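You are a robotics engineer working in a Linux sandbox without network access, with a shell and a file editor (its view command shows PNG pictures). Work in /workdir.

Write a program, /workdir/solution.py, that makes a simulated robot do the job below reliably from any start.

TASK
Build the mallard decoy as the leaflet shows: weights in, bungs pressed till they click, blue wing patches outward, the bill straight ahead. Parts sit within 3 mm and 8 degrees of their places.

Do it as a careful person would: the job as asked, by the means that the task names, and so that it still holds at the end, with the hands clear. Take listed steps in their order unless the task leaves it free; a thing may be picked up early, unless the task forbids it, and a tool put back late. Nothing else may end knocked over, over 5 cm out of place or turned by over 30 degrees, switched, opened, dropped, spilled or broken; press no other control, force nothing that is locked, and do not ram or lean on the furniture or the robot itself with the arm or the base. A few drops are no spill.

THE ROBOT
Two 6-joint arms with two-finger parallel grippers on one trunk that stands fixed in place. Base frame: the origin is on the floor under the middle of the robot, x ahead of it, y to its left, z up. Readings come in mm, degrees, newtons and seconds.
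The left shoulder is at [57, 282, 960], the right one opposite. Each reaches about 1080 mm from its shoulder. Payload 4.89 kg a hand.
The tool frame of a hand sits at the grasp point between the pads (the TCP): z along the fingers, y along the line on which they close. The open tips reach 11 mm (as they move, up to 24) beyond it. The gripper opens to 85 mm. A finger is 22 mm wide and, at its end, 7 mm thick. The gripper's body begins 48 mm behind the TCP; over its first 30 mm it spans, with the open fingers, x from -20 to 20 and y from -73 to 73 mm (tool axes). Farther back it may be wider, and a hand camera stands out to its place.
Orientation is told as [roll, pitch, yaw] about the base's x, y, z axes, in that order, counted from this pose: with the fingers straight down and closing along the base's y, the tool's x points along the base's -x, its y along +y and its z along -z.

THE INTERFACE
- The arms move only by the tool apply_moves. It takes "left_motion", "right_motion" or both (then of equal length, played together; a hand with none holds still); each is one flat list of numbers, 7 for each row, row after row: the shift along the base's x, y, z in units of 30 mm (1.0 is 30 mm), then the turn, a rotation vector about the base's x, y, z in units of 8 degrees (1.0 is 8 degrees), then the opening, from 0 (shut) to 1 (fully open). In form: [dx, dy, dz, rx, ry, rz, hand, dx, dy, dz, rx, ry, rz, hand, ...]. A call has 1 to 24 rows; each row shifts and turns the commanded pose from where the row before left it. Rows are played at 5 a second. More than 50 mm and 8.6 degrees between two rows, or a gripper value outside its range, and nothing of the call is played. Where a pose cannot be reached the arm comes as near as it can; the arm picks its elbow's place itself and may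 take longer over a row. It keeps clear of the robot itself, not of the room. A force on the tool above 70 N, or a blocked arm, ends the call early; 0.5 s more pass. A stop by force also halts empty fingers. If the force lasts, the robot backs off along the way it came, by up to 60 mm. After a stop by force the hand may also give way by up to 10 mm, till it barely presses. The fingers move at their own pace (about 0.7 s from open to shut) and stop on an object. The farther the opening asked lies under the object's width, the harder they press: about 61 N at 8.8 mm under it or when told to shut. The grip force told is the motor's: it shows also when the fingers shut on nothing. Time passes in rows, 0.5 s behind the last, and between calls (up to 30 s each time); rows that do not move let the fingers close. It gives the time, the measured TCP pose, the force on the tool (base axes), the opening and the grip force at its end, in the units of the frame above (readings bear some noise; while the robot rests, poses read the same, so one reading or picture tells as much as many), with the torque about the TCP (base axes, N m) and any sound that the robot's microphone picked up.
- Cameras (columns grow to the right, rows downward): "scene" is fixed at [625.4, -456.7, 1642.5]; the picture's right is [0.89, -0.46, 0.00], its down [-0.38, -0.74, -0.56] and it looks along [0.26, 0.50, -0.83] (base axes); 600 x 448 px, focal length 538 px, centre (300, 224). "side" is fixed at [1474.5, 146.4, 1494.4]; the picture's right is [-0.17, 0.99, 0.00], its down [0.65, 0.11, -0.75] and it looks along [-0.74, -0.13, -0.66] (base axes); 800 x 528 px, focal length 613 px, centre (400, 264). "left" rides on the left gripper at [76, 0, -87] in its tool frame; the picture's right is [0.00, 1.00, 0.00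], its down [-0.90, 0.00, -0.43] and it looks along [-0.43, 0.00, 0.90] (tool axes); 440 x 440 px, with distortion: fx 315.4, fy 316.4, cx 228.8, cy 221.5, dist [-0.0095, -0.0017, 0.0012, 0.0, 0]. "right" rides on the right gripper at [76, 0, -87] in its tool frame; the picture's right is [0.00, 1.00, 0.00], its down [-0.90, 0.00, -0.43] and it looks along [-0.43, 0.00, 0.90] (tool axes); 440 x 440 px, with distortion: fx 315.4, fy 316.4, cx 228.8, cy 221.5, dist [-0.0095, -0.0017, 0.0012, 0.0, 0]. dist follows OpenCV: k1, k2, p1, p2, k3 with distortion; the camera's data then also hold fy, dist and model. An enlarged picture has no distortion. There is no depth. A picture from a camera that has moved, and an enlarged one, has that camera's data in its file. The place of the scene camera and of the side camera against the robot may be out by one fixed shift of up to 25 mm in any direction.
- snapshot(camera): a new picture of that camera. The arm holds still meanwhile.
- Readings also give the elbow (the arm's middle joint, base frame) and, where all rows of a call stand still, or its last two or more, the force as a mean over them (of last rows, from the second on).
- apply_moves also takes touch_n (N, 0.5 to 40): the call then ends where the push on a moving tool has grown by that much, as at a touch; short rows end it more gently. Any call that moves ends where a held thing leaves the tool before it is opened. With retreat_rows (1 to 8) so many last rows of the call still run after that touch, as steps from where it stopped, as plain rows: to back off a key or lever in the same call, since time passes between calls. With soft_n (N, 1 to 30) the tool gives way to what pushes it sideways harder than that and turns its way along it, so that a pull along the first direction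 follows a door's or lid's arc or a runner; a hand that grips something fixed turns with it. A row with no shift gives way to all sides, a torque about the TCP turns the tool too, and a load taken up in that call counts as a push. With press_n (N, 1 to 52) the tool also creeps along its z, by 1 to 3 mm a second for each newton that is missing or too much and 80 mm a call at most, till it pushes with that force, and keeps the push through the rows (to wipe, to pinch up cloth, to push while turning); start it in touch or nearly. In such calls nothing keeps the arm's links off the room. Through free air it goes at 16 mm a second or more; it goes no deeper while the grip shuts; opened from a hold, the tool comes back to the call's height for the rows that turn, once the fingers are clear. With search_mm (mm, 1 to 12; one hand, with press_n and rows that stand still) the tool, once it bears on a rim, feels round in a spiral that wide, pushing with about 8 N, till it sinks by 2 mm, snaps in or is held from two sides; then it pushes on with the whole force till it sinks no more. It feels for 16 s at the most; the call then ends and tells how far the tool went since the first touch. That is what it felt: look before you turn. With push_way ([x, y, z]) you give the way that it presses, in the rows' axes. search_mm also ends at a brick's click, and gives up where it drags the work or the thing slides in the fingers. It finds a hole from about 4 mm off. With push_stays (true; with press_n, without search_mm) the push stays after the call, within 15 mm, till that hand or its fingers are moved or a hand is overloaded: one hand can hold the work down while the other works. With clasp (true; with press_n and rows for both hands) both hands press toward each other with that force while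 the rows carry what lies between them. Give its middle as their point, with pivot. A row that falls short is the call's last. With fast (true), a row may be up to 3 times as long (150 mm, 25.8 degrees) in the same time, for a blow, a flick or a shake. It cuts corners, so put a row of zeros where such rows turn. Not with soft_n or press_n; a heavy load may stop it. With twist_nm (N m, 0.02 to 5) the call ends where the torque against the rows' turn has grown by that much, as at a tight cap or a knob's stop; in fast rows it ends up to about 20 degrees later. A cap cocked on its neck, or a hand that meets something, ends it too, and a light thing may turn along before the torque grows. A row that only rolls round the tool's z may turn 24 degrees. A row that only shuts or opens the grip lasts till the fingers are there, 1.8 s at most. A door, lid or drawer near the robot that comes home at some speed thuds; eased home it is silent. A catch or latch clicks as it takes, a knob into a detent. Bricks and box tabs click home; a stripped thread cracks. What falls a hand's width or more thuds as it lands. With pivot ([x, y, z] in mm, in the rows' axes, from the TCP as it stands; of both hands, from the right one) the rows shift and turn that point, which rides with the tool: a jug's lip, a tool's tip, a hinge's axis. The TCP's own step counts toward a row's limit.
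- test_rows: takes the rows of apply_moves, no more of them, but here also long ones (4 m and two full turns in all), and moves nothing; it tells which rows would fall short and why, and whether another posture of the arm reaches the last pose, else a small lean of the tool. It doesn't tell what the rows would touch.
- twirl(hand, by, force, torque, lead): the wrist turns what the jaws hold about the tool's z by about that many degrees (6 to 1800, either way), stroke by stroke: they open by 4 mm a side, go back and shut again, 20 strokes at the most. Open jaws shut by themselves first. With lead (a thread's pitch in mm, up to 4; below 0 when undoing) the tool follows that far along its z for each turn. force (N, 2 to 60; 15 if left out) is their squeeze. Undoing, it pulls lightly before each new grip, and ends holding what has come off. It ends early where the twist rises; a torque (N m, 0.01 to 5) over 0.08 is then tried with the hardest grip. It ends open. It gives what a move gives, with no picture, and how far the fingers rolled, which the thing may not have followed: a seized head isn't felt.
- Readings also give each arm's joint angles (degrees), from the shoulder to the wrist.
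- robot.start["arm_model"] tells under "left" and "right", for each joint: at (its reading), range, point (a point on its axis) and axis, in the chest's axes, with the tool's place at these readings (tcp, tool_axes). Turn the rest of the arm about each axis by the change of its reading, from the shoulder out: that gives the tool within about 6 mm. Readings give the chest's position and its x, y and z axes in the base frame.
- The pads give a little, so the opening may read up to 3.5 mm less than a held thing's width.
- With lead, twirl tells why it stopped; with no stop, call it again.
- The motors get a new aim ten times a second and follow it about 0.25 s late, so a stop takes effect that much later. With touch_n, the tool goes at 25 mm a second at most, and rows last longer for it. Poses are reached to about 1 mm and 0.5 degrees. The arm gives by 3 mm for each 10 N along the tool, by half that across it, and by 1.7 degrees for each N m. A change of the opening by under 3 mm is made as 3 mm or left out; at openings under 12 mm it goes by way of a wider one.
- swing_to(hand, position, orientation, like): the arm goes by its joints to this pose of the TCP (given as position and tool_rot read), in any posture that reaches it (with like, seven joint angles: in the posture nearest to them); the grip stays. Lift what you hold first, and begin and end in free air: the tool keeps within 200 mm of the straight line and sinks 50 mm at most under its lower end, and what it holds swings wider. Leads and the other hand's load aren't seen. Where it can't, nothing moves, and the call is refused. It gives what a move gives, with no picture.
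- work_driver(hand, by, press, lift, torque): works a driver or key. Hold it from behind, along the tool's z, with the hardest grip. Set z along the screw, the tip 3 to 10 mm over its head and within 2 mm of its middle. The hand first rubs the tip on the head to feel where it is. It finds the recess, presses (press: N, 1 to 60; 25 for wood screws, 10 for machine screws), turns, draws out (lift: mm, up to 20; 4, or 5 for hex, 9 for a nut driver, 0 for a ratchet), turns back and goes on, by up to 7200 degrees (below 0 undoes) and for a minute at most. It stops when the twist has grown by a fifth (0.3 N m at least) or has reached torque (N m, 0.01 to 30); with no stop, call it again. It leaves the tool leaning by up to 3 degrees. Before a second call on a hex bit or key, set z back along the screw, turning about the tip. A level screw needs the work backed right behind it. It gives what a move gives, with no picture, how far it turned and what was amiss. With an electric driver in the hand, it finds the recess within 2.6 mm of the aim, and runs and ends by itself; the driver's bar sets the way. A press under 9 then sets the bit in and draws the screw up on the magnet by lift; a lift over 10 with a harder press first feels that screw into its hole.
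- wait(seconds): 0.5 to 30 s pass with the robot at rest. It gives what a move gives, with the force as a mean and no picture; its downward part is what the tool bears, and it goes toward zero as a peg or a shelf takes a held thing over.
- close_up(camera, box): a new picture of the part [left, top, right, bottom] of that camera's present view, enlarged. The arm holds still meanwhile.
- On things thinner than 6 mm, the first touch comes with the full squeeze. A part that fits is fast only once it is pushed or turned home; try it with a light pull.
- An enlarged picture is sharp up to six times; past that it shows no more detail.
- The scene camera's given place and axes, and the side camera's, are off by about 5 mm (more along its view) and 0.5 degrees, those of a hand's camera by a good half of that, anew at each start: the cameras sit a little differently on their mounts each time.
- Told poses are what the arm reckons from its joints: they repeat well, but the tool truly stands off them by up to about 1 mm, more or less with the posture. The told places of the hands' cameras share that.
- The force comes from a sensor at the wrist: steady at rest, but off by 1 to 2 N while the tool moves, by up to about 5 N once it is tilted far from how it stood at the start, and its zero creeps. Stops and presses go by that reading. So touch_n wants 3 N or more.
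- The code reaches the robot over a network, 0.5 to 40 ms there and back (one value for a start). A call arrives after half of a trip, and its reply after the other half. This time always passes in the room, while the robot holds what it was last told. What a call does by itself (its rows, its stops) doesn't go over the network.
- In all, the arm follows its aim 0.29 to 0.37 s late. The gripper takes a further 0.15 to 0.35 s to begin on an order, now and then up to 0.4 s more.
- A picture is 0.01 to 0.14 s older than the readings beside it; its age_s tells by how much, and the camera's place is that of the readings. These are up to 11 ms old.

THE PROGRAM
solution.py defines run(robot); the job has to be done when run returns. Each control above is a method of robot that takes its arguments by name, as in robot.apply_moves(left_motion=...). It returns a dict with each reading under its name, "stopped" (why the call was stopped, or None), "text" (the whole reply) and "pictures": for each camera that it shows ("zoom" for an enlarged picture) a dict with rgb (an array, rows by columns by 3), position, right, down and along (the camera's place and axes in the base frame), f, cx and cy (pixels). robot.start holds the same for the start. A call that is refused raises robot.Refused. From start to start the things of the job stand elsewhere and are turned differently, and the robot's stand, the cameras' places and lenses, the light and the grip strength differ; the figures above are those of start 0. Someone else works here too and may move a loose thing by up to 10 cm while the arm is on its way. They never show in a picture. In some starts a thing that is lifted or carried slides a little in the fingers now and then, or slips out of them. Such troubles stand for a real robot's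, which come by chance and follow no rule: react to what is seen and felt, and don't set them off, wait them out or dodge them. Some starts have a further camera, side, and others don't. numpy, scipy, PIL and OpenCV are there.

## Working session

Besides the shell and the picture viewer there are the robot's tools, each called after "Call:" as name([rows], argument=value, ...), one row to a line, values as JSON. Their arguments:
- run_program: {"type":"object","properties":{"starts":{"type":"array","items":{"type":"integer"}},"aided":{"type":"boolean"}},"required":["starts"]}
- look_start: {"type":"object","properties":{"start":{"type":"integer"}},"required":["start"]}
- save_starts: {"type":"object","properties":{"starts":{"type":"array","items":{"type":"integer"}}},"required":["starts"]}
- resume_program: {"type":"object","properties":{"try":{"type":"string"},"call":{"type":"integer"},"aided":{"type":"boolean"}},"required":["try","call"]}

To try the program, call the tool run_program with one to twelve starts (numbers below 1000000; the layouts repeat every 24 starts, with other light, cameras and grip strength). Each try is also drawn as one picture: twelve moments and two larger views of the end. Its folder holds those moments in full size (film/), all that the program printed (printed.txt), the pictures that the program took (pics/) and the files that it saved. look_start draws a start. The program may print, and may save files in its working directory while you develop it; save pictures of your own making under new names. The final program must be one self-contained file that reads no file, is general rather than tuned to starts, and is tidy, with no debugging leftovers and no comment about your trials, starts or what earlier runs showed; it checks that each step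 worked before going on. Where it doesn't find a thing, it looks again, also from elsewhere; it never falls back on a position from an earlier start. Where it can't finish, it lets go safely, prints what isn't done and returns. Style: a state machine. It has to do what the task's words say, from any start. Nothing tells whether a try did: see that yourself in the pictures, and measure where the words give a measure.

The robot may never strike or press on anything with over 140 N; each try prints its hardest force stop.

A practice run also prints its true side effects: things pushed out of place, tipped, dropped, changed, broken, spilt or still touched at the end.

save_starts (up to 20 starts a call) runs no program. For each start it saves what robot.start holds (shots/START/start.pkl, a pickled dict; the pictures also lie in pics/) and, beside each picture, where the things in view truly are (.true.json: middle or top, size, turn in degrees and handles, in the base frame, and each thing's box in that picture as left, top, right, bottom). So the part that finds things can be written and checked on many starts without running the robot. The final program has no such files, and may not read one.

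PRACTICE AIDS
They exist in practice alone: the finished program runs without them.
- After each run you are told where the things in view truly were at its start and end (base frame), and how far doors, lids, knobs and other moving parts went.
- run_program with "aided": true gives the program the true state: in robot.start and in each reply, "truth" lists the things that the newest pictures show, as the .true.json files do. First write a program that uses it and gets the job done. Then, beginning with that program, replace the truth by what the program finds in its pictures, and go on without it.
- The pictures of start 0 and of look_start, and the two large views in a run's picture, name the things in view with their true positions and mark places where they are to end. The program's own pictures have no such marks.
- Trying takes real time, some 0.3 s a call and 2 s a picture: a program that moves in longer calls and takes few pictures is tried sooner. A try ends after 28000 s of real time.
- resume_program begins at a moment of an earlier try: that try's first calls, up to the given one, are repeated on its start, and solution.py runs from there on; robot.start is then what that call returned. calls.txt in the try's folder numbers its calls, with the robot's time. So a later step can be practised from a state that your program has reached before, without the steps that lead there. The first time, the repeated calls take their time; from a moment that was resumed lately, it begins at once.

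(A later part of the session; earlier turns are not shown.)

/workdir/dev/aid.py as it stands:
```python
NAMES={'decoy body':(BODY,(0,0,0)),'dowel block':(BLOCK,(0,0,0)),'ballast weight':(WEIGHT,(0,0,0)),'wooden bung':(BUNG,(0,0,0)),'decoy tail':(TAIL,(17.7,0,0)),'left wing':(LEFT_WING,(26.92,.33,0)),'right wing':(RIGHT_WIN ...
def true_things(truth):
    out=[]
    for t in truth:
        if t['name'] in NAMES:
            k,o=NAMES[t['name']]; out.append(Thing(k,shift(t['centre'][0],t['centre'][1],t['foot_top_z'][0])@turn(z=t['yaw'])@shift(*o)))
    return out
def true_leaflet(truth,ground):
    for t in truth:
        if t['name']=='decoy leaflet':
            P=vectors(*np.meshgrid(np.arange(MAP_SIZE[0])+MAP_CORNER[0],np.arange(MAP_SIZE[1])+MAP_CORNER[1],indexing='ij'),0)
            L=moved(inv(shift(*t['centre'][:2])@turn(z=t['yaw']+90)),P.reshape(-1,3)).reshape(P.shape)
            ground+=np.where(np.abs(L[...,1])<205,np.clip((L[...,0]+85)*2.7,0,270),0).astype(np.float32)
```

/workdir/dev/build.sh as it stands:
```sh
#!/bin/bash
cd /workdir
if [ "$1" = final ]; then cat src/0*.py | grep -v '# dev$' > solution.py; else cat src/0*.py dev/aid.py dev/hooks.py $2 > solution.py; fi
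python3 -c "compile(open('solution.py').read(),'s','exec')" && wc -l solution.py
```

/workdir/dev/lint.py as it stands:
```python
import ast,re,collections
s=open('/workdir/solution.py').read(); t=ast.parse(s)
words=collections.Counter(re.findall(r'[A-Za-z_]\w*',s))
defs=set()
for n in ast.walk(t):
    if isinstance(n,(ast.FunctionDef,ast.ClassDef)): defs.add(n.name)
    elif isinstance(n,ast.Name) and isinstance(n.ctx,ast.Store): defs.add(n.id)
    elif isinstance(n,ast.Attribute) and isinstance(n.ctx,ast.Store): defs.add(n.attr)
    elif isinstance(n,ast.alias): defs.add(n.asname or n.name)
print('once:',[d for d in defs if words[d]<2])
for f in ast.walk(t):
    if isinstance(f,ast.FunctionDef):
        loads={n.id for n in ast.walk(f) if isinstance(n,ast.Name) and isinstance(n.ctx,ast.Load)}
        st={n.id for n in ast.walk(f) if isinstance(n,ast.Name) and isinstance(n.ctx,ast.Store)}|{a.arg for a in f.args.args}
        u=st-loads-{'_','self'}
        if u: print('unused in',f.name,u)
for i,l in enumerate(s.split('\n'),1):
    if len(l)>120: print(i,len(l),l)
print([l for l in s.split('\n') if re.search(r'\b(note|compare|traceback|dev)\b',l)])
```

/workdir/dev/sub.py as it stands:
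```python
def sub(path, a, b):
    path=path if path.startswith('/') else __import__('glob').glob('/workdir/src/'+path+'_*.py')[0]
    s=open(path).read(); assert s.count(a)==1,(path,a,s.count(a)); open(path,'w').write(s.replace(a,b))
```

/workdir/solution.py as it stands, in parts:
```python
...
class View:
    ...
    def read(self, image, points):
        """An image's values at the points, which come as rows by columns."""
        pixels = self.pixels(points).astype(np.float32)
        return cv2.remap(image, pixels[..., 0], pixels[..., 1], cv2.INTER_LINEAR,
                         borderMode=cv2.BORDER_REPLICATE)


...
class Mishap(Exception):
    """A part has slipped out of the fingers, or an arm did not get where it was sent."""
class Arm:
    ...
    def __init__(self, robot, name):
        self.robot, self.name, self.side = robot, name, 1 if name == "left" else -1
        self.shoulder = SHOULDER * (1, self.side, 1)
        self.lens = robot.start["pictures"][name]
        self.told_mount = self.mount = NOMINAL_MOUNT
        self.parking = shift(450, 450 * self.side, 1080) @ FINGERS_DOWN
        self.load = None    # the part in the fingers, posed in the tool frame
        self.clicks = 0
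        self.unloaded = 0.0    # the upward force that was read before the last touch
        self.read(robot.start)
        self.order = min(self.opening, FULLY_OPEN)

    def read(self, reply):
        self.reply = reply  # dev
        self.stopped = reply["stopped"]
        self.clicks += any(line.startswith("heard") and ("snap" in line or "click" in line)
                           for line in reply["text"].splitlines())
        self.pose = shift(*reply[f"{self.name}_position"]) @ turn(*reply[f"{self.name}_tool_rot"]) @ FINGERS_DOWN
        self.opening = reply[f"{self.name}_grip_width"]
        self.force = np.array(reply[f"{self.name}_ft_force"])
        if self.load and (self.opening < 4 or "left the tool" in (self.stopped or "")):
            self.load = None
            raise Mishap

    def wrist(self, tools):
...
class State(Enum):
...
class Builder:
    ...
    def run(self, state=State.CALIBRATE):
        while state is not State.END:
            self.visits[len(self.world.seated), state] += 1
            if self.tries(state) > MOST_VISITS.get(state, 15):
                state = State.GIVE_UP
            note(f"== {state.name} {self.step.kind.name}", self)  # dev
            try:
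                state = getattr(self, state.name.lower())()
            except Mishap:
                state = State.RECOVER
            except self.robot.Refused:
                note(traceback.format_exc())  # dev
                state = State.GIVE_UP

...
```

```bash
cd /workdir && for r in runs/02[78]_start*; do echo -n "$(basename $r): "; awk '/^== /{s=$2" "$3} /heard:.*(snap|click)/{printf "%s; ", s}' $r/log.txt; echo; done; grep -h "heard" runs/02[378]_start*/log.txt | sort | uniq -c; grep -A22 "== SEAT bung" runs/028_start121/log.txt | cut -c1-200 | tail -42
```

```text
027_start102: SEAT bung; SEAT bung; 
027_start103: SEAT bung; PRESS bung; 
027_start104: SEAT bung; SEAT bung; 
027_start105: SEAT bung; SEAT bung; 
027_start106: SEAT bung; SEAT bung; 
027_start107: SEAT bung; SEAT bung; 
027_start108: SEAT bung; SEAT bung; 
027_start109: SEAT bung; SEAT bung; 
027_start110: SEAT bung; PRESS bung; 
027_start111: SEAT bung; SEAT bung; 
027_start117: SEAT bung; SEAT bung; 
027_start139: SEAT bung; SEAT bung; 
028_start112: SEAT bung; SEAT bung; 
028_start116: SEAT bung; SEAT bung; 
028_start118: SEAT bung; SEAT bung; 
028_start119: SEAT bung; SEAT bung; 
028_start120: SEAT bung; SEAT bung; 
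028_start121: SEAT bung; PRESS bung; 
028_start122: SEAT bung; SEAT bung; 
028_start123: SEAT bung; SEAT bung; 
028_start124: SEAT bung; SEAT bung; 
028_start125: SEAT bung; SEAT bung; 
028_start137: SEAT bung; SEAT bung; 
028_start138: SEAT bung; SEAT bung; 
     72       ~~ heard: snap
     10       ~~ heard: thud
      1       ~~ heard: thud, thud
      ~~ heard: snap
    press 32: F [-1.3 -1.6 30.3] z 826.4 above floor inf None
    press 32: F [-1.9 -1.8 31.8] z 826.4 above floor inf None
    seated at [ -0.18   0.48 -10.58   0.31  -0.43 120.15]
== CHECK bung   [call 134 t 270.5 cpu 33]
    #49 body 1.5: 0.94 n 340 [ 0.19 -0.02  0.12 -0.    0.   -0.05] z 740.2
    #50 seated: 0.81 n 192 [ 0.12 -0.12  0.39 -0.05 -0.01 -0.  ]
== PLAN bung   [call 135 t 270.5 cpu 33]
== PLAN bung   [call 135 t 270.5 cpu 33]
    plan right Errand.SEAT cost 0.5 part [ 765.51 -145.86  740.03    0.      0.    -36.54] grip [-0.    0.   34.98  0.    0.    0.  ]
== FETCH bung   [call 135 t 270.5 cpu 34]
    #51 fetch: 0.99 n 376 [ 0.4  -0.33 -0.05 -0.01  0.01 -0.  ]
== GRASP bung   [call 137 t 274.6 cpu 34]
    at grasp: off [-0.89  0.24  0.26 -0.21 -0.21 -0.14] force [ 0.  -0.7  0.4] None
    shut: 23.6 of 23.8 force [ 0.1 -0.6  0.6] [-0.89  0.24  0.16 -0.21 -0.21 -0.14]
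== CARRY bung   [call 140 t 281.4 cpu 34]
    load 0.5: 0.95 n 318 [-0.26  0.32  0.17  0.09 -0.09  0.17]
    #52 load
--
== SEAT bung   [call 145 t 287.6 cpu 35]
    over: [ 0.97 -0.2   3.   -0.06 -0.06  0.31]
    seat: stopped in row 5 (right hand): the force on the tool changed by as much as was asked; the commanded pose now lies on the row's line, as far along as the tool got height -1.70 want -9.0 F [-0
    press 12: F [ 0.7  0.6 11.8] z 833.3 above floor inf None
    press 24: F [-2.3 -0.4 24.3] z 832.1 above floor inf None
    press 32: F [-2.3 -1.1 32.7] z 830.5 above floor inf None
    press 32: F [-0.9  1.1 30.3] z 830.5 above floor inf None
    seated at [ 0.4   0.07 -5.2   0.84 -0.05  0.11]
== CHECK bung   [call 155 t 306.1 cpu 35]
    #57 body 1.5: 0.89 n 435 [ 0.19 -0.14  0.31  0.    0.    0.03] z 740.4
    #58 seated: 0.86 n 240 [ 0.07 -0.01  3.78  0.56  0.4   0.  ]
== PLAN bung   [call 156 t 306.1 cpu 35]
== PRESS bung   [call 156 t 306.1 cpu 35]
    #59 body 3: 0.90 n 487 [ 0.37  0.25  0.05  0.    0.   -0.05] z 740.4
    press 12: F [-0.1  0.4 11.9] z 838.5 above floor inf None
    press 24: F [-0.6 -0.4 23.4] z 838.4 above floor inf None
    press 32: F [-2.4 -0.9 31.9] z 838.2 above floor inf None
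    press 40: F [-0.6  0.4 39.8] z 838.1 above floor inf None
      ~~ heard: snap
    press 46: F [-2.  -0.2 45.3] z 834.3 above floor inf None
    press 52: F [-1.2 -1.5 51.3] z 834.2 above floor inf None
    pressed to [  0.24  -1.76 -10.23   0.24  -0.21   0.02]
== CHECK bung   [call 169 t 334.4 cpu 36]
```

```bash
cd /workdir && dev/build.sh final && python3 dev/lint.py && grep -n -i -E "open\(|pickle|truth|import |start [0-9]|trial|debug" solution.py && sed -n 1,165p src/02_shapes.py
```

```text
2249 solution.py
once: ['__lt__', 'fetch', 'peer', 'align', '__getitem__', 'give_up', 'check', 'carry', 'examine', 'seek_body', 'recover', 'inspect', 'hand_over', 'shove', 'finish', 'survey']
unused in paint {'y'}
[]
9:from collections import Counter
10:from contextlib import suppress
11:from dataclasses import dataclass
12:from enum import Enum, auto
13:from functools import lru_cache
14:from itertools import product
16:import cv2
17:import numpy as np
18:from numpy.linalg import inv, norm
19:from numpy.polynomial.polynomial import polyval
20:from scipy.interpolate import CubicSpline
21:from scipy.spatial import ConvexHull
22:from scipy.spatial.transform import Rotation


# ---------------------------------------------------------------------------------- shapes
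# A solid is a nearly convex stack of rings: an array of (rings, points in a ring, 3).

def smooth(rows, times=3):
    steps = np.arange((len(rows) - 1) * times + 1) / times
    return CubicSpline(np.arange(len(rows)), rows)(steps)


def around(count):
    angles = np.arange(count) * 2 * np.pi / count
    return np.cos(angles), np.sin(angles)


def loft(rows, count=64, power=1.0):
    """Level ellipses, each given as (z, front x, back x, half width)."""
    z, front, back, half = np.transpose(rows)[..., None]
    cos, sin = (np.sign(v) * np.abs(v) ** power for v in around(count))
    return vectors((front + back) / 2 + (front - back) / 2 * cos, half * sin, z)


def lathe(profile, x=0.0, y=0.0, count=40):
    """Level circles, each given as (radius, z)."""
    return loft([(z, r, -r, r) for r, z in profile], count) + (x, y, 0)


def rod(radius, length, chamfer):
    return lathe([(radius - chamfer, 0), (radius, chamfer), (radius, length - chamfer),
                  (radius - chamfer, length)])


def prism(rows):
    """Level rectangles, each given as (z, least x, most x, least y, most y)."""
    return np.array([[(x0, y0, z), (x1, y0, z), (x1, y1, z), (x0, y1, z)]
                     for z, x0, x1, y0, y1 in rows], float)


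def closed(ring):
    return np.r_[ring, ring[:1]]


def circle(radius, z, x=0.0, y=0.0):
    return closed(lathe([(radius, z)], x, y)[0])


def facets(solid):
    """The four corners of each facet, the two lids included."""
    lids = solid[[0, -1]].mean(1, keepdims=True) + 0 * solid[:1]
    rings = np.r_[lids[:1], solid, lids[1:]]
    beside = np.roll(rings, -1, 1)
    return np.stack([rings[:-1], beside[:-1], beside[1:], rings[1:]])


def outward(corners):
    normals = unit(np.cross(corners[2] - corners[0], corners[3] - corners[1]))
    middles = corners.mean(0)
    return normals * np.sign(np.sum(normals * (middles - middles.mean((0, 1)))))


def bounding_planes(solid):
    planes = ConvexHull(solid.reshape(-1, 3), qhull_options="QJ").equations
    return planes[np.unique(np.round(planes[:, :3] * 12), axis=0, return_index=True)[1]]


def screened(planes, eye, points, slack):
    """Which points a convex solid, shrunk by the slack, hides from the eye."""
    rates = (points - eye) @ planes[:, :3].T
    cuts = -(planes[:, :3] @ eye + planes[:, 3] + slack) / np.where(rates == 0, 1e-12, rates)
    enters = np.where(rates < 0, cuts, 0).max(1)
    return enters < np.minimum(np.where(rates >= 0, cuts, 1).min(1), 1)


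def skin(solid, spacing):
    """Evenly spread points on a solid, with their normals."""
    corners = facets(solid)
    points, normals = [], []
    for (a, b, c, d), normal in zip(corners.swapaxes(0, 1), outward(corners)):
        across, along = (int(max(norm(p, axis=1).max(), norm(q, axis=1).max()) / spacing * 1.5) + 2
                         for p, q in ((b - a, c - d), (d - a, c - b)))
        u = np.linspace(0, 1, across)[:, None, None, None]
        v = np.linspace(0, 1, along)[:, None, None]
        spread = (a + (b - a) * u) * (1 - v) + (d + (c - d) * u) * v
        points.append(spread.reshape(-1, 3))
        normals.append((normal + 0 * spread).reshape(-1, 3))
    points, normals = np.concatenate(points), np.concatenate(normals)
    keep = np.unique(np.round(points / spacing), axis=0, return_index=True)[1]
    return points[keep], normals[keep]


class Shape:
    """Solids with the creases and paint borders that show on them, and the mouths of their bores."""

    def __init__(self, solids, lines=(), paint=None, slack=0.15, spacing=2.0, mouths=()):
        self.solids, self.lines, self.mouths = solids, list(lines), mouths
        self.slack, self.spacing = slack, spacing
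        self.sizes = np.array([norm(np.ptp(each.reshape(-1, 3), axis=0)) for each in solids + self.lines])
        self.hulls = [bounding_planes(solid) for solid in solids]
        self.facets = [(corners.mean(0), outward(corners)) for corners in map(facets, solids)]
        skins = [skin(solid, spacing) for solid in solids]
        self.points, self.normals = (np.concatenate(each) for each in zip(*skins))
        self.colours = paint(*self.points.T) if paint else None
        self.middle = (self.points.min(0) + self.points.max(0)) / 2
        self.radius = norm(self.points - self.middle, axis=1).max()

    def encloses(self, points, margin):
        return np.any([np.max(points @ hull[:, :3].T + hull[:, 3], -1) < margin for hull in self.hulls], 0)

    def hides(self, eye, points, slack):
        hidden = np.any([screened(hull, eye, points, slack) for hull in self.hulls], 0)
        for middle, radius in self.mouths:
            crossing = eye + (points - eye) * (middle[2] - eye[2]) / (points[:, 2:] - eye[2])
            hidden &= norm(crossing - middle, axis=1) > radius
        return hidden

    def edges(self, eye, pixel):
        """Points on the outlines and lines that the eye sees, with their directions.  They lie
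        closer on small features."""
        pieces = []
        for solid, (middles, normals) in zip(self.solids, self.facets):
            facing = np.sum(normals * (eye - middles), -1) > 0
            rim = facing[1:] != facing[:-1]
            rib = (facing != np.roll(facing, 1, 1))[1:-1]
            pieces.append((np.r_[solid[rim], solid[:-1][rib]],
                           np.r_[np.roll(solid, -1, 1)[rim], solid[1:][rib]]))
        pieces += [(line[:-1], line[1:]) for line in self.lines]
        starts, ends = (np.concatenate(each) for each in zip(*pieces))
        owners = np.repeat(np.arange(len(pieces)), [len(piece[0]) for piece in pieces])
        spacing = np.maximum(np.minimum(self.sizes[owners] / 55, 2.5), 2.5 * pixel)
        steps = ends - starts
        lengths = norm(np.cross(steps, unit(starts - eye)), axis=1) / spacing + 1e-9
        total = np.cumsum(lengths)
        marks = np.arange(0.5, total[-1])
        which = np.searchsorted(total, marks)
        points = ends[which] - steps[which] * ((total[which] - marks) / lengths[which])[:, None]
        seen = np.ones(len(points), bool)
        for index, hull in enumerate(self.hulls):
            seen &= (owners[which] == index) | ~screened(hull, eye, points, self.slack)
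        return points[seen], steps[which][seen]


# Each part has its origin on its underside, in the socket or the axis that locates it, and its x
# toward the decoy's front.  The body has its origin on the table under its middle.

DECK = 60.9
BORES = ((15, 31), (15, -31))
WING_PEGS = ((-35, 27), (-35, -27))
NECK_X, TAIL_X = 87, -95
UNKNOWN, WHITE, BLACK, GREY, RED, GREEN, YELLOW, BLUE, BROWN, DARK_BROWN, PALE_WOOD, OAK = range(12)


def plain(colour):
    return lambda x, y, z: np.full(len(x), colour)


def body_shape():
    rows = [(0.9, 117.4, -116.85, 59.75), (8.9, 129.6, -129.5, 64.85), (18.9, 136.7, -137.2, 68.7),
            (30.9, 138.85, -139.8, 69.85), (42.9, 136.8, -137.3, 68.85), (53.9, 129.1, -128.35, 64.7),
            (DECK, 118.95, -117.45, 58.8)]
    hull = loft(smooth(rows), 72, 0.85)
    hull[..., 1] *= 1 + 0.045 * hull[..., 0] / 140
    pegs = [lathe([(4, DECK), (4, DECK + 7.05), (3.25, DECK + 7.8)], *at, 20) for at in WING_PEGS]
    pegs.append(prism([(DECK + z, TAIL_X - h, TAIL_X + h, -h, h)
                       for z, h in ((0, 5.55), (9.2, 5.55), (10.2, 4.55))]))
    lines = [circle(9.38, DECK, *at) for at in BORES] + [circle(6.25, DECK, NECK_X)]
```

Call:
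run_program(starts=[240,241,242,243,244,245,246,247,248,249,250,251])

```text
start 240: the program ran to its end; ended at 528 s after 277 calls; force stops 0; side effects: none; picture: runs/029_start240/film.png
truly, at the start (base frame, mm): decoy body middle [875.0, 189.0, 775.0], turned 91.0 degrees; ballast weight middle [677.0, 354.0, 755.0], turned -16.0 degrees; left wing middle [698.0, -175.0, 754.0], turned 131.0 degrees; ballast weight middle [703.0, -5.0, 755.0], turned -172.0 degrees; right wing middle [865.0, -175.0, 754.0], turned -73.0 degrees; decoy tail middle [845.0, 388.0, 756.0], turned -117.0 degrees; neck dowel middle [716.0, -67.0, 771.0], turned -89.0 degrees; neck ring middle [757.0, 139.0, 744.0], turned -79.0 degrees; decoy head middle [1043.0, -207.0, 772.0], turned -60.0 degrees; wooden bung middle [897.0, -31.0, 749.0], turned 9.0 degrees; wooden bung middle [655.0, 145.0, 749.0], turned -42.0 degrees; dowel block middle [716.0, -67.0, 750.0], turned -89.0 degrees
truly, at the end (base frame, mm): decoy body middle [874.0, 190.0, 775.0], turned 91.0 degrees; ballast weight middle [906.0, 205.0, 775.0], turned 20.0 degrees; left wing middle [844.0, 177.0, 814.0], turned 91.0 degrees; ballast weight middle [843.0, 205.0, 775.0], turned -134.0 degrees; right wing middle [906.0, 178.0, 814.0], turned 91.0 degrees; decoy tail middle [877.0, 77.0, 816.0], turned 93.0 degrees; neck dowel middle [873.0, 277.0, 804.0], turned 15.0 degrees; neck ring middle [873.0, 277.0, 805.0], turned -146.0 degrees; decoy head middle [873.0, 307.0, 842.0], turned 91.0 degrees; wooden bung middle [905.0, 206.0, 802.0], turned -15.0 degrees; wooden bung middle [843.0, 204.0, 801.0], turned 163.0 degrees
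The decoy is built.

start 241: the program ran to its end; ended at 461 s after 242 calls; force stops 0; side effects: none; picture: runs/029_start241/film.png
truly, at the start (base frame, mm): decoy body middle [913.0, -126.0, 775.0], turned -98.0 degrees; ballast weight middle [799.0, 168.0, 755.0], turned 77.0 degrees; left wing middle [703.0, -425.0, 754.0], turned 163.0 degrees; ballast weight middle [772.0, -28.0, 755.0], turned 0.0 degrees; right wing middle [833.0, -486.0, 754.0], turned -66.0 degrees; decoy tail middle [937.0, 153.0, 756.0], turned -2.0 degrees; neck dowel middle [741.0, -275.0, 771.0], turned -83.0 degrees; neck ring middle [694.0, -58.0, 744.0], turned -44.0 degrees; decoy head middle [855.0, -346.0, 772.0], turned 7.0 degrees; wooden bung middle [766.0, -146.0, 749.0], turned -87.0 degrees; wooden bung middle [671.0, 158.0, 749.0], turned 54.0 degrees; dowel block middle [741.0, -275.0, 750.0], turned -83.0 degrees
truly, at the end (base frame, mm): decoy body middle [912.0, -126.0, 775.0], turned -98.0 degrees; ballast weight middle [879.0, -137.0, 775.0], turned 41.0 degrees; left wing middle [944.0, -118.0, 814.0], turned -98.0 degrees; ballast weight middle [941.0, -146.0, 775.0], turned -64.0 degrees; right wing middle [882.0, -110.0, 814.0], turned -98.0 degrees; decoy tail middle [929.0, -15.0, 816.0], turned -99.0 degrees; neck dowel middle [900.0, -212.0, 804.0], turned 97.0 degrees; neck ring middle [900.0, -212.0, 805.0], turned 54.0 degrees; decoy head middle [896.0, -243.0, 842.0], turned -98.0 degrees; wooden bung middle [879.0, -137.0, 802.0], turned -6.0 degrees; wooden bung middle [940.0, -146.0, 802.0], turned 2.0 degrees
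The decoy is built.

start 242: the program ran to its end; ended at 511 s after 260 calls; force stops 0; side effects: none; picture: runs/029_start242/film.png
truly, at the start (base frame, mm): decoy body middle [867.0, 105.0, 775.0], turned -81.0 degrees; ballast weight middle [672.0, 100.0, 755.0], turned -47.0 degrees; left wing middle [790.0, -268.0, 754.0], turned 149.0 degrees; ballast weight middle [693.0, 259.0, 755.0], turned 5.0 degrees; right wing middle [907.0, -145.0, 754.0], turned 10.0 degrees; decoy tail middle [795.0, 383.0, 756.0], turned -109.0 degrees; neck dowel middle [680.0, 3.0, 771.0], turned -74.0 degrees; neck ring middle [1022.0, 229.0, 744.0], turned -177.0 degrees; decoy head middle [1087.0, -186.0, 772.0], turned 19.0 degrees; wooden bung middle [752.0, 306.0, 749.0], turned -32.0 degrees; wooden bung middle [916.0, 360.0, 749.0], turned 84.0 degrees; dowel block middle [680.0, 3.0, 750.0], turned -74.0 degrees
truly, at the end (base frame, mm): decoy body middle [867.0, 105.0, 775.0], turned -81.0 degrees; ballast weight middle [840.0, 85.0, 775.0], turned -110.0 degrees; left wing middle [896.0, 121.0, 814.0], turned -81.0 degrees; ballast weight middle [900.0, 95.0, 775.0], turned 62.0 degrees; right wing middle [835.0, 111.0, 814.0], turned -81.0 degrees; decoy tail middle [850.0, 216.0, 816.0], turned -81.0 degrees; neck dowel middle [881.0, 19.0, 804.0], turned -143.0 degrees; neck ring middle [881.0, 19.0, 805.0], turned 112.0 degrees; decoy head middle [885.0, -11.0, 842.0], turned -81.0 degrees; wooden bung middle [900.0, 95.0, 802.0], turned -31.0 degrees; wooden bung middle [839.0, 85.0, 802.0], turned 136.0 degrees
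The decoy is built.

start 243: the program ran to its end; ended at 571 s after 292 calls; force stops 0; side effects: none; picture: runs/029_start243/film.png
truly, at the start (base frame, mm): decoy body middle [870.0, -16.0, 775.0], turned -90.0 degrees; ballast weight middle [736.0, 48.0, 755.0], turned -118.0 degrees; left wing middle [851.0, -433.0, 754.0], turned -92.0 degrees; ballast weight middle [651.0, 221.0, 755.0], turned -143.0 degrees; right wing middle [814.0, -248.0, 754.0], turned 78.0 degrees; decoy tail middle [901.0, 205.0, 756.0], turned 12.0 degrees; neck dowel middle [709.0, -224.0, 771.0], turned -64.0 degrees; neck ring middle [751.0, 360.0, 744.0], turned 134.0 degrees; decoy head middle [991.0, 26.0, 772.0], turned -84.0 degrees; wooden bung middle [750.0, -137.0, 749.0], turned 124.0 degrees; wooden bung middle [788.0, 224.0, 749.0], turned 111.0 degrees; dowel block middle [709.0, -224.0, 750.0], turned -64.0 degrees
truly, at the end (base frame, mm): decoy body middle [869.0, -16.0, 775.0], turned -90.0 degrees; ballast weight middle [901.0, -32.0, 775.0], turned 169.0 degrees; left wing middle [900.0, -5.0, 814.0], turned -90.0 degrees; ballast weight middle [838.0, -32.0, 775.0], turned -150.0 degrees; right wing middle [838.0, -5.0, 814.0], turned -90.0 degrees; decoy tail middle [869.0, 95.0, 816.0], turned -90.0 degrees; neck dowel middle [869.0, -104.0, 804.0], turned -179.0 degrees; neck ring middle [869.0, -104.0, 805.0], turned -125.0 degrees; decoy head middle [870.0, -133.0, 842.0], turned -90.0 degrees; wooden bung middle [900.0, -32.0, 802.0], turned 165.0 degrees; wooden bung middle [838.0, -32.0, 802.0], turned -146.0 degrees
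The decoy is built.

start 244: the program ran to its end; ended at 523 s after 279 calls; force stops 0; side effects: none; picture: runs/029_start244/film.png
truly, at the start (base frame, mm): decoy body middle [915.0, -84.0, 775.0], turned -65.0 degrees; ballast weight middle [755.0, 126.0, 755.0], turned -115.0 degrees; left wing middle [738.0, -407.0, 754.0], turned 10.0 degrees; ballast weight middle [815.0, 205.0, 755.0], turned 53.0 degrees; right wing middle [836.0, -278.0, 754.0], turned 1.0 degrees; decoy tail middle [993.0, 151.0, 756.0], turned -60.0 degrees; neck dowel middle [668.0, -118.0, 771.0], turned -95.0 degrees; neck ring middle [726.0, 20.0, 744.0], turned -34.0 degrees; decoy head middle [964.0, -391.0, 772.0], turned -12.0 degrees; wooden bung middle [763.0, 234.0, 749.0], turned -102.0 degrees; wooden bung middle [797.0, 337.0, 749.0], turned 72.0 degrees; dowel block middle [668.0, -118.0, 750.0], turned -95.0 degrees
truly, at the end (base frame, mm): decoy body middle [915.0, -83.0, 775.0], turned -65.0 degrees; ballast weight middle [949.0, -84.0, 775.0], turned -82.0 degrees; left wing middle [938.0, -60.0, 814.0], turned -66.0 degrees; ballast weight middle [893.0, -110.0, 775.0], turned 110.0 degrees; right wing middle [882.0, -86.0, 814.0], turned -65.0 degrees; decoy tail middle [867.0, 19.0, 816.0], turned -65.0 degrees; neck dowel middle [951.0, -162.0, 804.0], turned -7.0 degrees; neck ring middle [951.0, -162.0, 805.0], turned 81.0 degrees; decoy head middle [963.0, -189.0, 842.0], turned -65.0 degrees; wooden bung middle [949.0, -84.0, 802.0], turned -115.0 degrees; wooden bung middle [893.0, -110.0, 802.0], turned 21.0 degrees
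The decoy is built.

start 245: the program ran to its end; ended at 461 s after 246 calls; force stops 0; side effects: none; picture: runs/029_start245/film.png
truly, at the start (base frame, mm): decoy body middle [854.0, 1.0, 775.0], turned -94.0 degrees; ballast weight middle [776.0, 363.0, 755.0], turned -20.0 degrees; left wing middle [724.0, -391.0, 754.0], turned 14.0 degrees; ballast weight middle [967.0, 152.0, 755.0], turned 119.0 degrees; right wing middle [872.0, -260.0, 754.0], turned 85.0 degrees; decoy tail middle [874.0, 205.0, 756.0], turned -162.0 degrees; neck dowel middle [702.0, -149.0, 771.0], turned -91.0 degrees; neck ring middle [728.0, 182.0, 744.0], turned -139.0 degrees; decoy head middle [682.0, -236.0, 772.0], turned -157.0 degrees; wooden bung middle [876.0, 283.0, 749.0], turned -153.0 degrees; wooden bung middle [965.0, 202.0, 749.0], turned 54.0 degrees; dowel block middle [702.0, -149.0, 750.0], turned -91.0 degrees
truly, at the end (base frame, mm): decoy body middle [854.0, 1.0, 775.0], turned -94.0 degrees; ballast weight middle [883.0, -16.0, 775.0], turned 70.0 degrees; left wing middle [886.0, 10.0, 814.0], turned -95.0 degrees; ballast weight middle [822.0, -13.0, 775.0], turned -160.0 degrees; right wing middle [824.0, 15.0, 814.0], turned -95.0 degrees; decoy tail middle [862.0, 113.0, 816.0], turned -94.0 degrees; neck dowel middle [847.0, -86.0, 804.0], turned 159.0 degrees; neck ring middle [848.0, -86.0, 805.0], turned 106.0 degrees; decoy head middle [845.0, -115.0, 842.0], turned -94.0 degrees; wooden bung middle [884.0, -17.0, 802.0], turned -137.0 degrees; wooden bung middle [822.0, -12.0, 802.0], turned 117.0 degrees
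The decoy is built.

start 246: the program ran to its end; ended at 628 s after 321 calls; force stops 0; side effects: none; picture: runs/029_start246/film.png
truly, at the start (base frame, mm): decoy body middle [906.0, 92.0, 775.0], turned 92.0 degrees; ballast weight middle [753.0, 366.0, 755.0], turned -61.0 degrees; left wing middle [713.0, -280.0, 754.0], turned 80.0 degrees; ballast weight middle [830.0, 326.0, 755.0], turned 23.0 degrees; right wing middle [809.0, -283.0, 754.0], turned -83.0 degrees; decoy tail middle [730.0, 94.0, 756.0], turned 60.0 degrees; neck dowel middle [778.0, -132.0, 771.0], turned -83.0 degrees; neck ring middle [665.0, 299.0, 744.0], turned 151.0 degrees; decoy head middle [947.0, -214.0, 772.0], turned -21.0 degrees; wooden bung middle [786.0, 235.0, 749.0], turned -67.0 degrees; wooden bung middle [951.0, 283.0, 749.0], turned 92.0 degrees; dowel block middle [778.0, -132.0, 750.0], turned -83.0 degrees
truly, at the end (base frame, mm): decoy body middle [905.0, 92.0, 775.0], turned 92.0 degrees; ballast weight middle [936.0, 109.0, 775.0], turned -51.0 degrees; left wing middle [875.0, 80.0, 814.0], turned 92.0 degrees; ballast weight middle [874.0, 107.0, 775.0], turned -16.0 degrees; right wing middle [937.0, 82.0, 814.0], turned 91.0 degrees; decoy tail middle [908.0, -19.0, 816.0], turned 92.0 degrees; neck dowel middle [903.0, 180.0, 804.0], turned -138.0 degrees; neck ring middle [903.0, 180.0, 805.0], turned 167.0 degrees; decoy head middle [902.0, 210.0, 842.0], turned 91.0 degrees; wooden bung middle [874.0, 107.0, 802.0], turned -126.0 degrees; wooden bung middle [936.0, 109.0, 802.0], turned 119.0 degrees
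The decoy is built.

start 247: the program ran to its end; ended at 560 s after 281 calls; force stops 0; side effects: none; picture: runs/029_start247/film.png
truly, at the start (base frame, mm): decoy body middle [867.0, 93.0, 775.0], turned -89.0 degrees; ballast weight middle [689.0, 209.0, 755.0], turned 5.0 degrees; left wing middle [722.0, -186.0, 754.0], turned 142.0 degrees; ballast weight middle [760.0, 72.0, 755.0], turned -179.0 degrees; right wing middle [763.0, -337.0, 754.0], turned 59.0 degrees; decoy tail middle [998.0, 28.0, 756.0], turned -44.0 degrees; neck dowel middle [699.0, -35.0, 771.0], turned -120.0 degrees; neck ring middle [903.0, 329.0, 744.0], turned 15.0 degrees; decoy head middle [975.0, -111.0, 772.0], turned -148.0 degrees; wooden bung middle [887.0, 459.0, 749.0], turned 146.0 degrees; wooden bung middle [793.0, 338.0, 749.0], turned 36.0 degrees; dowel block middle [699.0, -35.0, 750.0], turned -120.0 degrees
truly, at the end (base frame, mm): decoy body middle [866.0, 94.0, 775.0], turned -89.0 degrees; ballast weight middle [898.0, 78.0, 775.0], turned 101.0 degrees; left wing middle [897.0, 106.0, 814.0], turned -90.0 degrees; ballast weight middle [835.0, 78.0, 775.0], turned -165.0 degrees; right wing middle [835.0, 105.0, 814.0], turned -90.0 degrees; decoy tail middle [866.0, 206.0, 816.0], turned -90.0 degrees; neck dowel middle [868.0, 6.0, 804.0], turned -60.0 degrees; neck ring middle [868.0, 6.0, 805.0], turned 127.0 degrees; decoy head middle [867.0, -24.0, 842.0], turned -90.0 degrees; wooden bung middle [898.0, 79.0, 802.0], turned -132.0 degrees; wooden bung middle [836.0, 78.0, 802.0], turned 88.0 degrees
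The decoy is built.

start 248: the program ran to its end; ended at 485 s after 248 calls; force stops 0; side effects: none; picture: runs/029_start248/film.png
truly, at the start (base frame, mm): decoy body middle [858.0, 80.0, 775.0], turned 81.0 degrees; ballast weight middle [1006.0, 440.0, 755.0], turned -142.0 degrees; left wing middle [755.0, -331.0, 754.0], turned 45.0 degrees; ballast weight middle [844.0, 263.0, 755.0], turned 12.0 degrees; right wing middle [763.0, -166.0, 754.0], turned -139.0 degrees; decoy tail middle [746.0, 310.0, 756.0], turned -147.0 degrees; neck dowel middle [694.0, -23.0, 771.0], turned -87.0 degrees; neck ring middle [708.0, 56.0, 744.0], turned 110.0 degrees; decoy head middle [938.0, -142.0, 772.0], turned -33.0 degrees; wooden bung middle [874.0, 450.0, 749.0], turned -44.0 degrees; wooden bung middle [1001.0, 165.0, 749.0], turned -69.0 degrees
truly, at the end (base frame, mm): decoy body middle [858.0, 80.0, 775.0], turned 81.0 degrees; ballast weight middle [891.0, 91.0, 775.0], turned 132.0 degrees; left wing middle [825.0, 74.0, 814.0], turned 81.0 degrees; ballast weight middle [830.0, 100.0, 775.0], turned 53.0 degrees; right wing middle [886.0, 63.0, 814.0], turned 81.0 degrees; decoy tail middle [840.0, -31.0, 816.0], turned 81.0 degrees; neck dowel middle [872.0, 166.0, 804.0], turned -71.0 degrees; neck ring middle [873.0, 166.0, 805.0], turned -1.0 degrees; decoy head middle [876.0, 196.0, 842.0], turned 81.0 degrees; wooden bung middle [830.0, 100.0, 802.0], turned -177.0 degrees; wooden bung middle [891.0, 90.0, 802.0], turned -139.0 degrees
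The decoy is built.

start 249: the program ran to its end; ended at 467 s after 242 calls; force stops 0; side effects: none; picture: runs/029_start249/film.png
truly, at the start (base frame, mm): decoy body middle [850.0, -76.0, 775.0], turned 81.0 degrees; ballast weight middle [640.0, 52.0, 755.0], turned -110.0 degrees; left wing middle [722.0, -396.0, 754.0], turned 92.0 degrees; ballast weight middle [972.0, 170.0, 755.0], turned 4.0 degrees; right wing middle [800.0, -399.0, 754.0], turned -104.0 degrees; decoy tail middle [741.0, 241.0, 756.0], turned 168.0 degrees; neck dowel middle [696.0, -216.0, 771.0], turned -104.0 degrees; neck ring middle [869.0, 178.0, 744.0], turned 140.0 degrees; decoy head middle [683.0, -73.0, 772.0], turned -165.0 degrees; wooden bung middle [681.0, 144.0, 749.0], turned 176.0 degrees; wooden bung middle [933.0, 244.0, 749.0], turned 14.0 degrees; dowel block middle [696.0, -216.0, 750.0], turned -104.0 degrees
truly, at the end (base frame, mm): decoy body middle [850.0, -76.0, 775.0], turned 81.0 degrees; ballast weight middle [822.0, -56.0, 775.0], turned -50.0 degrees; left wing middle [817.0, -82.0, 814.0], turned 81.0 degrees; ballast weight middle [883.0, -66.0, 775.0], turned -11.0 degrees; right wing middle [878.0, -92.0, 814.0], turned 81.0 degrees; decoy tail middle [832.0, -187.0, 816.0], turned 81.0 degrees; neck dowel middle [864.0, 10.0, 804.0], turned -88.0 degrees; neck ring middle [864.0, 10.0, 805.0], turned 19.0 degrees; decoy head middle [869.0, 39.0, 842.0], turned 81.0 degrees; wooden bung middle [821.0, -56.0, 802.0], turned 177.0 degrees; wooden bung middle [883.0, -66.0, 802.0], turned 27.0 degrees
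The decoy is built.

start 250: the program ran to its end; ended at 486 s after 256 calls; force stops 0; side effects: none; picture: runs/029_start250/film.png
truly, at the start (base frame, mm): decoy body middle [921.0, 4.0, 775.0], turned 89.0 degrees; ballast weight middle [689.0, 231.0, 755.0], turned -167.0 degrees; left wing middle [803.0, -349.0, 754.0], turned 25.0 degrees; ballast weight middle [745.0, 422.0, 755.0], turned -124.0 degrees; right wing middle [798.0, -203.0, 754.0], turned -90.0 degrees; decoy tail middle [918.0, 268.0, 756.0], turned 101.0 degrees; neck dowel middle [718.0, -93.0, 771.0], turned -96.0 degrees; neck ring middle [665.0, 59.0, 744.0], turned 60.0 degrees; decoy head middle [768.0, 75.0, 772.0], turned 153.0 degrees; wooden bung middle [704.0, 187.0, 749.0], turned 52.0 degrees; wooden bung middle [882.0, 422.0, 749.0], turned -159.0 degrees; dowel block middle [718.0, -93.0, 750.0], turned -96.0 degrees
truly, at the end (base frame, mm): decoy body middle [921.0, 4.0, 775.0], turned 89.0 degrees; ballast weight middle [890.0, 21.0, 775.0], turned 177.0 degrees; left wing middle [890.0, -7.0, 814.0], turned 89.0 degrees; ballast weight middle [953.0, 19.0, 775.0], turned 150.0 degrees; right wing middle [953.0, -8.0, 814.0], turned 89.0 degrees; decoy tail middle [919.0, -108.0, 816.0], turned 89.0 degrees; neck dowel middle [923.0, 91.0, 804.0], turned 117.0 degrees; neck ring middle [923.0, 91.0, 805.0], turned 157.0 degrees; decoy head middle [924.0, 121.0, 842.0], turned 89.0 degrees; wooden bung middle [891.0, 20.0, 802.0], turned 39.0 degrees; wooden bung middle [953.0, 19.0, 801.0], turned -168.0 degrees
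The decoy is built.

start 251: the program ran to its end; ended at 431 s after 233 calls; force stops 0; side effects: none; picture: runs/029_start251/film.png
truly, at the start (base frame, mm): decoy body middle [852.0, 62.0, 775.0], turned 4.0 degrees; ballast weight middle [946.0, 269.0, 755.0], turned -135.0 degrees; left wing middle [700.0, -240.0, 754.0], turned -35.0 degrees; ballast weight middle [720.0, 346.0, 755.0], turned 5.0 degrees; right wing middle [919.0, -248.0, 754.0], turned -83.0 degrees; decoy tail middle [904.0, 406.0, 756.0], turned 88.0 degrees; neck dowel middle [719.0, -74.0, 771.0], turned -105.0 degrees; neck ring middle [800.0, 354.0, 744.0], turned 33.0 degrees; decoy head middle [989.0, -98.0, 772.0], turned 77.0 degrees; wooden bung middle [782.0, 462.0, 749.0], turned -29.0 degrees; wooden bung middle [776.0, 269.0, 749.0], turned 82.0 degrees; dowel block middle [719.0, -74.0, 750.0], turned -105.0 degrees
truly, at the end (base frame, mm): decoy body middle [852.0, 61.0, 775.0], turned 4.0 degrees; ballast weight middle [870.0, 32.0, 775.0], turned -142.0 degrees; left wing middle [838.0, 92.0, 814.0], turned 5.0 degrees; ballast weight middle [866.0, 93.0, 775.0], turned 52.0 degrees; right wing middle [843.0, 30.0, 814.0], turned 4.0 degrees; decoy tail middle [740.0, 53.0, 816.0], turned 4.0 degrees; neck dowel middle [940.0, 68.0, 805.0], turned -148.0 degrees; neck ring middle [940.0, 68.0, 805.0], turned 4.0 degrees; decoy head middle [970.0, 69.0, 842.0], turned 3.0 degrees; wooden bung middle [870.0, 32.0, 802.0], turned 8.0 degrees; wooden bung middle [865.0, 93.0, 802.0], turned 101.0 degrees
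The decoy is built.
```

```bash
cd /workdir && cp solution.py /tmp/final_029.py && cat > /tmp/p.py <<'EOF'
exec(open('/workdir/dev/sub.py').read())
sub('05', '''            self.load = None
            raise Mishap''', '''            lost, self.load = self.load, None
            raise Mishap(f"The {lost.kind.name} has slipped out of the {self.name} hand.")''')
sub('07', '''            raise Mishap
''', '''            raise Mishap(f"The {arm.name} arm did not get where it was sent.")
''')
sub('07', '''            except Mishap:
                state = State.RECOVER
            except self.robot.Refused:
''', '''            except Mishap as mishap:
                print(mishap)
                state = State.RECOVER
            except self.robot.Refused as refusal:
                print("A call was refused:", refusal)
''')
EOF
python3 /tmp/p.py && dev/build.sh final && python3 dev/lint.py && diff /tmp/final_029.py solution.py; ls runs/029_start246; grep -l "truly" -r runs/029_start246 | head
```

```text
2251 solution.py
once: ['shove', 'check', 'examine', 'carry', 'fetch', 'recover', 'seek_body', 'hand_over', 'survey', 'give_up', 'finish', '__lt__', '__getitem__', 'align', 'inspect', 'peer']
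unused in paint {'y'}
[]
1161,1162c1161,1162
<             self.load = None
<             raise Mishap
---
>             lost, self.load = self.load, None
>             raise Mishap(f"The {lost.kind.name} has slipped out of the {self.name} hand.")
1826c1826,1827
<             except Mishap:
---
>             except Mishap as mishap:
>                 print(mishap)
1828c1829,1830
<             except self.robot.Refused:
---
>             except self.robot.Refused as refusal:
>                 print("A call was refused:", refusal)
1841c1843
<             raise Mishap
---
>             raise Mishap(f"The {arm.name} arm did not get where it was sent.")
calls.txt
film
film.png
pics
printed.txt
solution.py
runs/029_start246/solution.py
```

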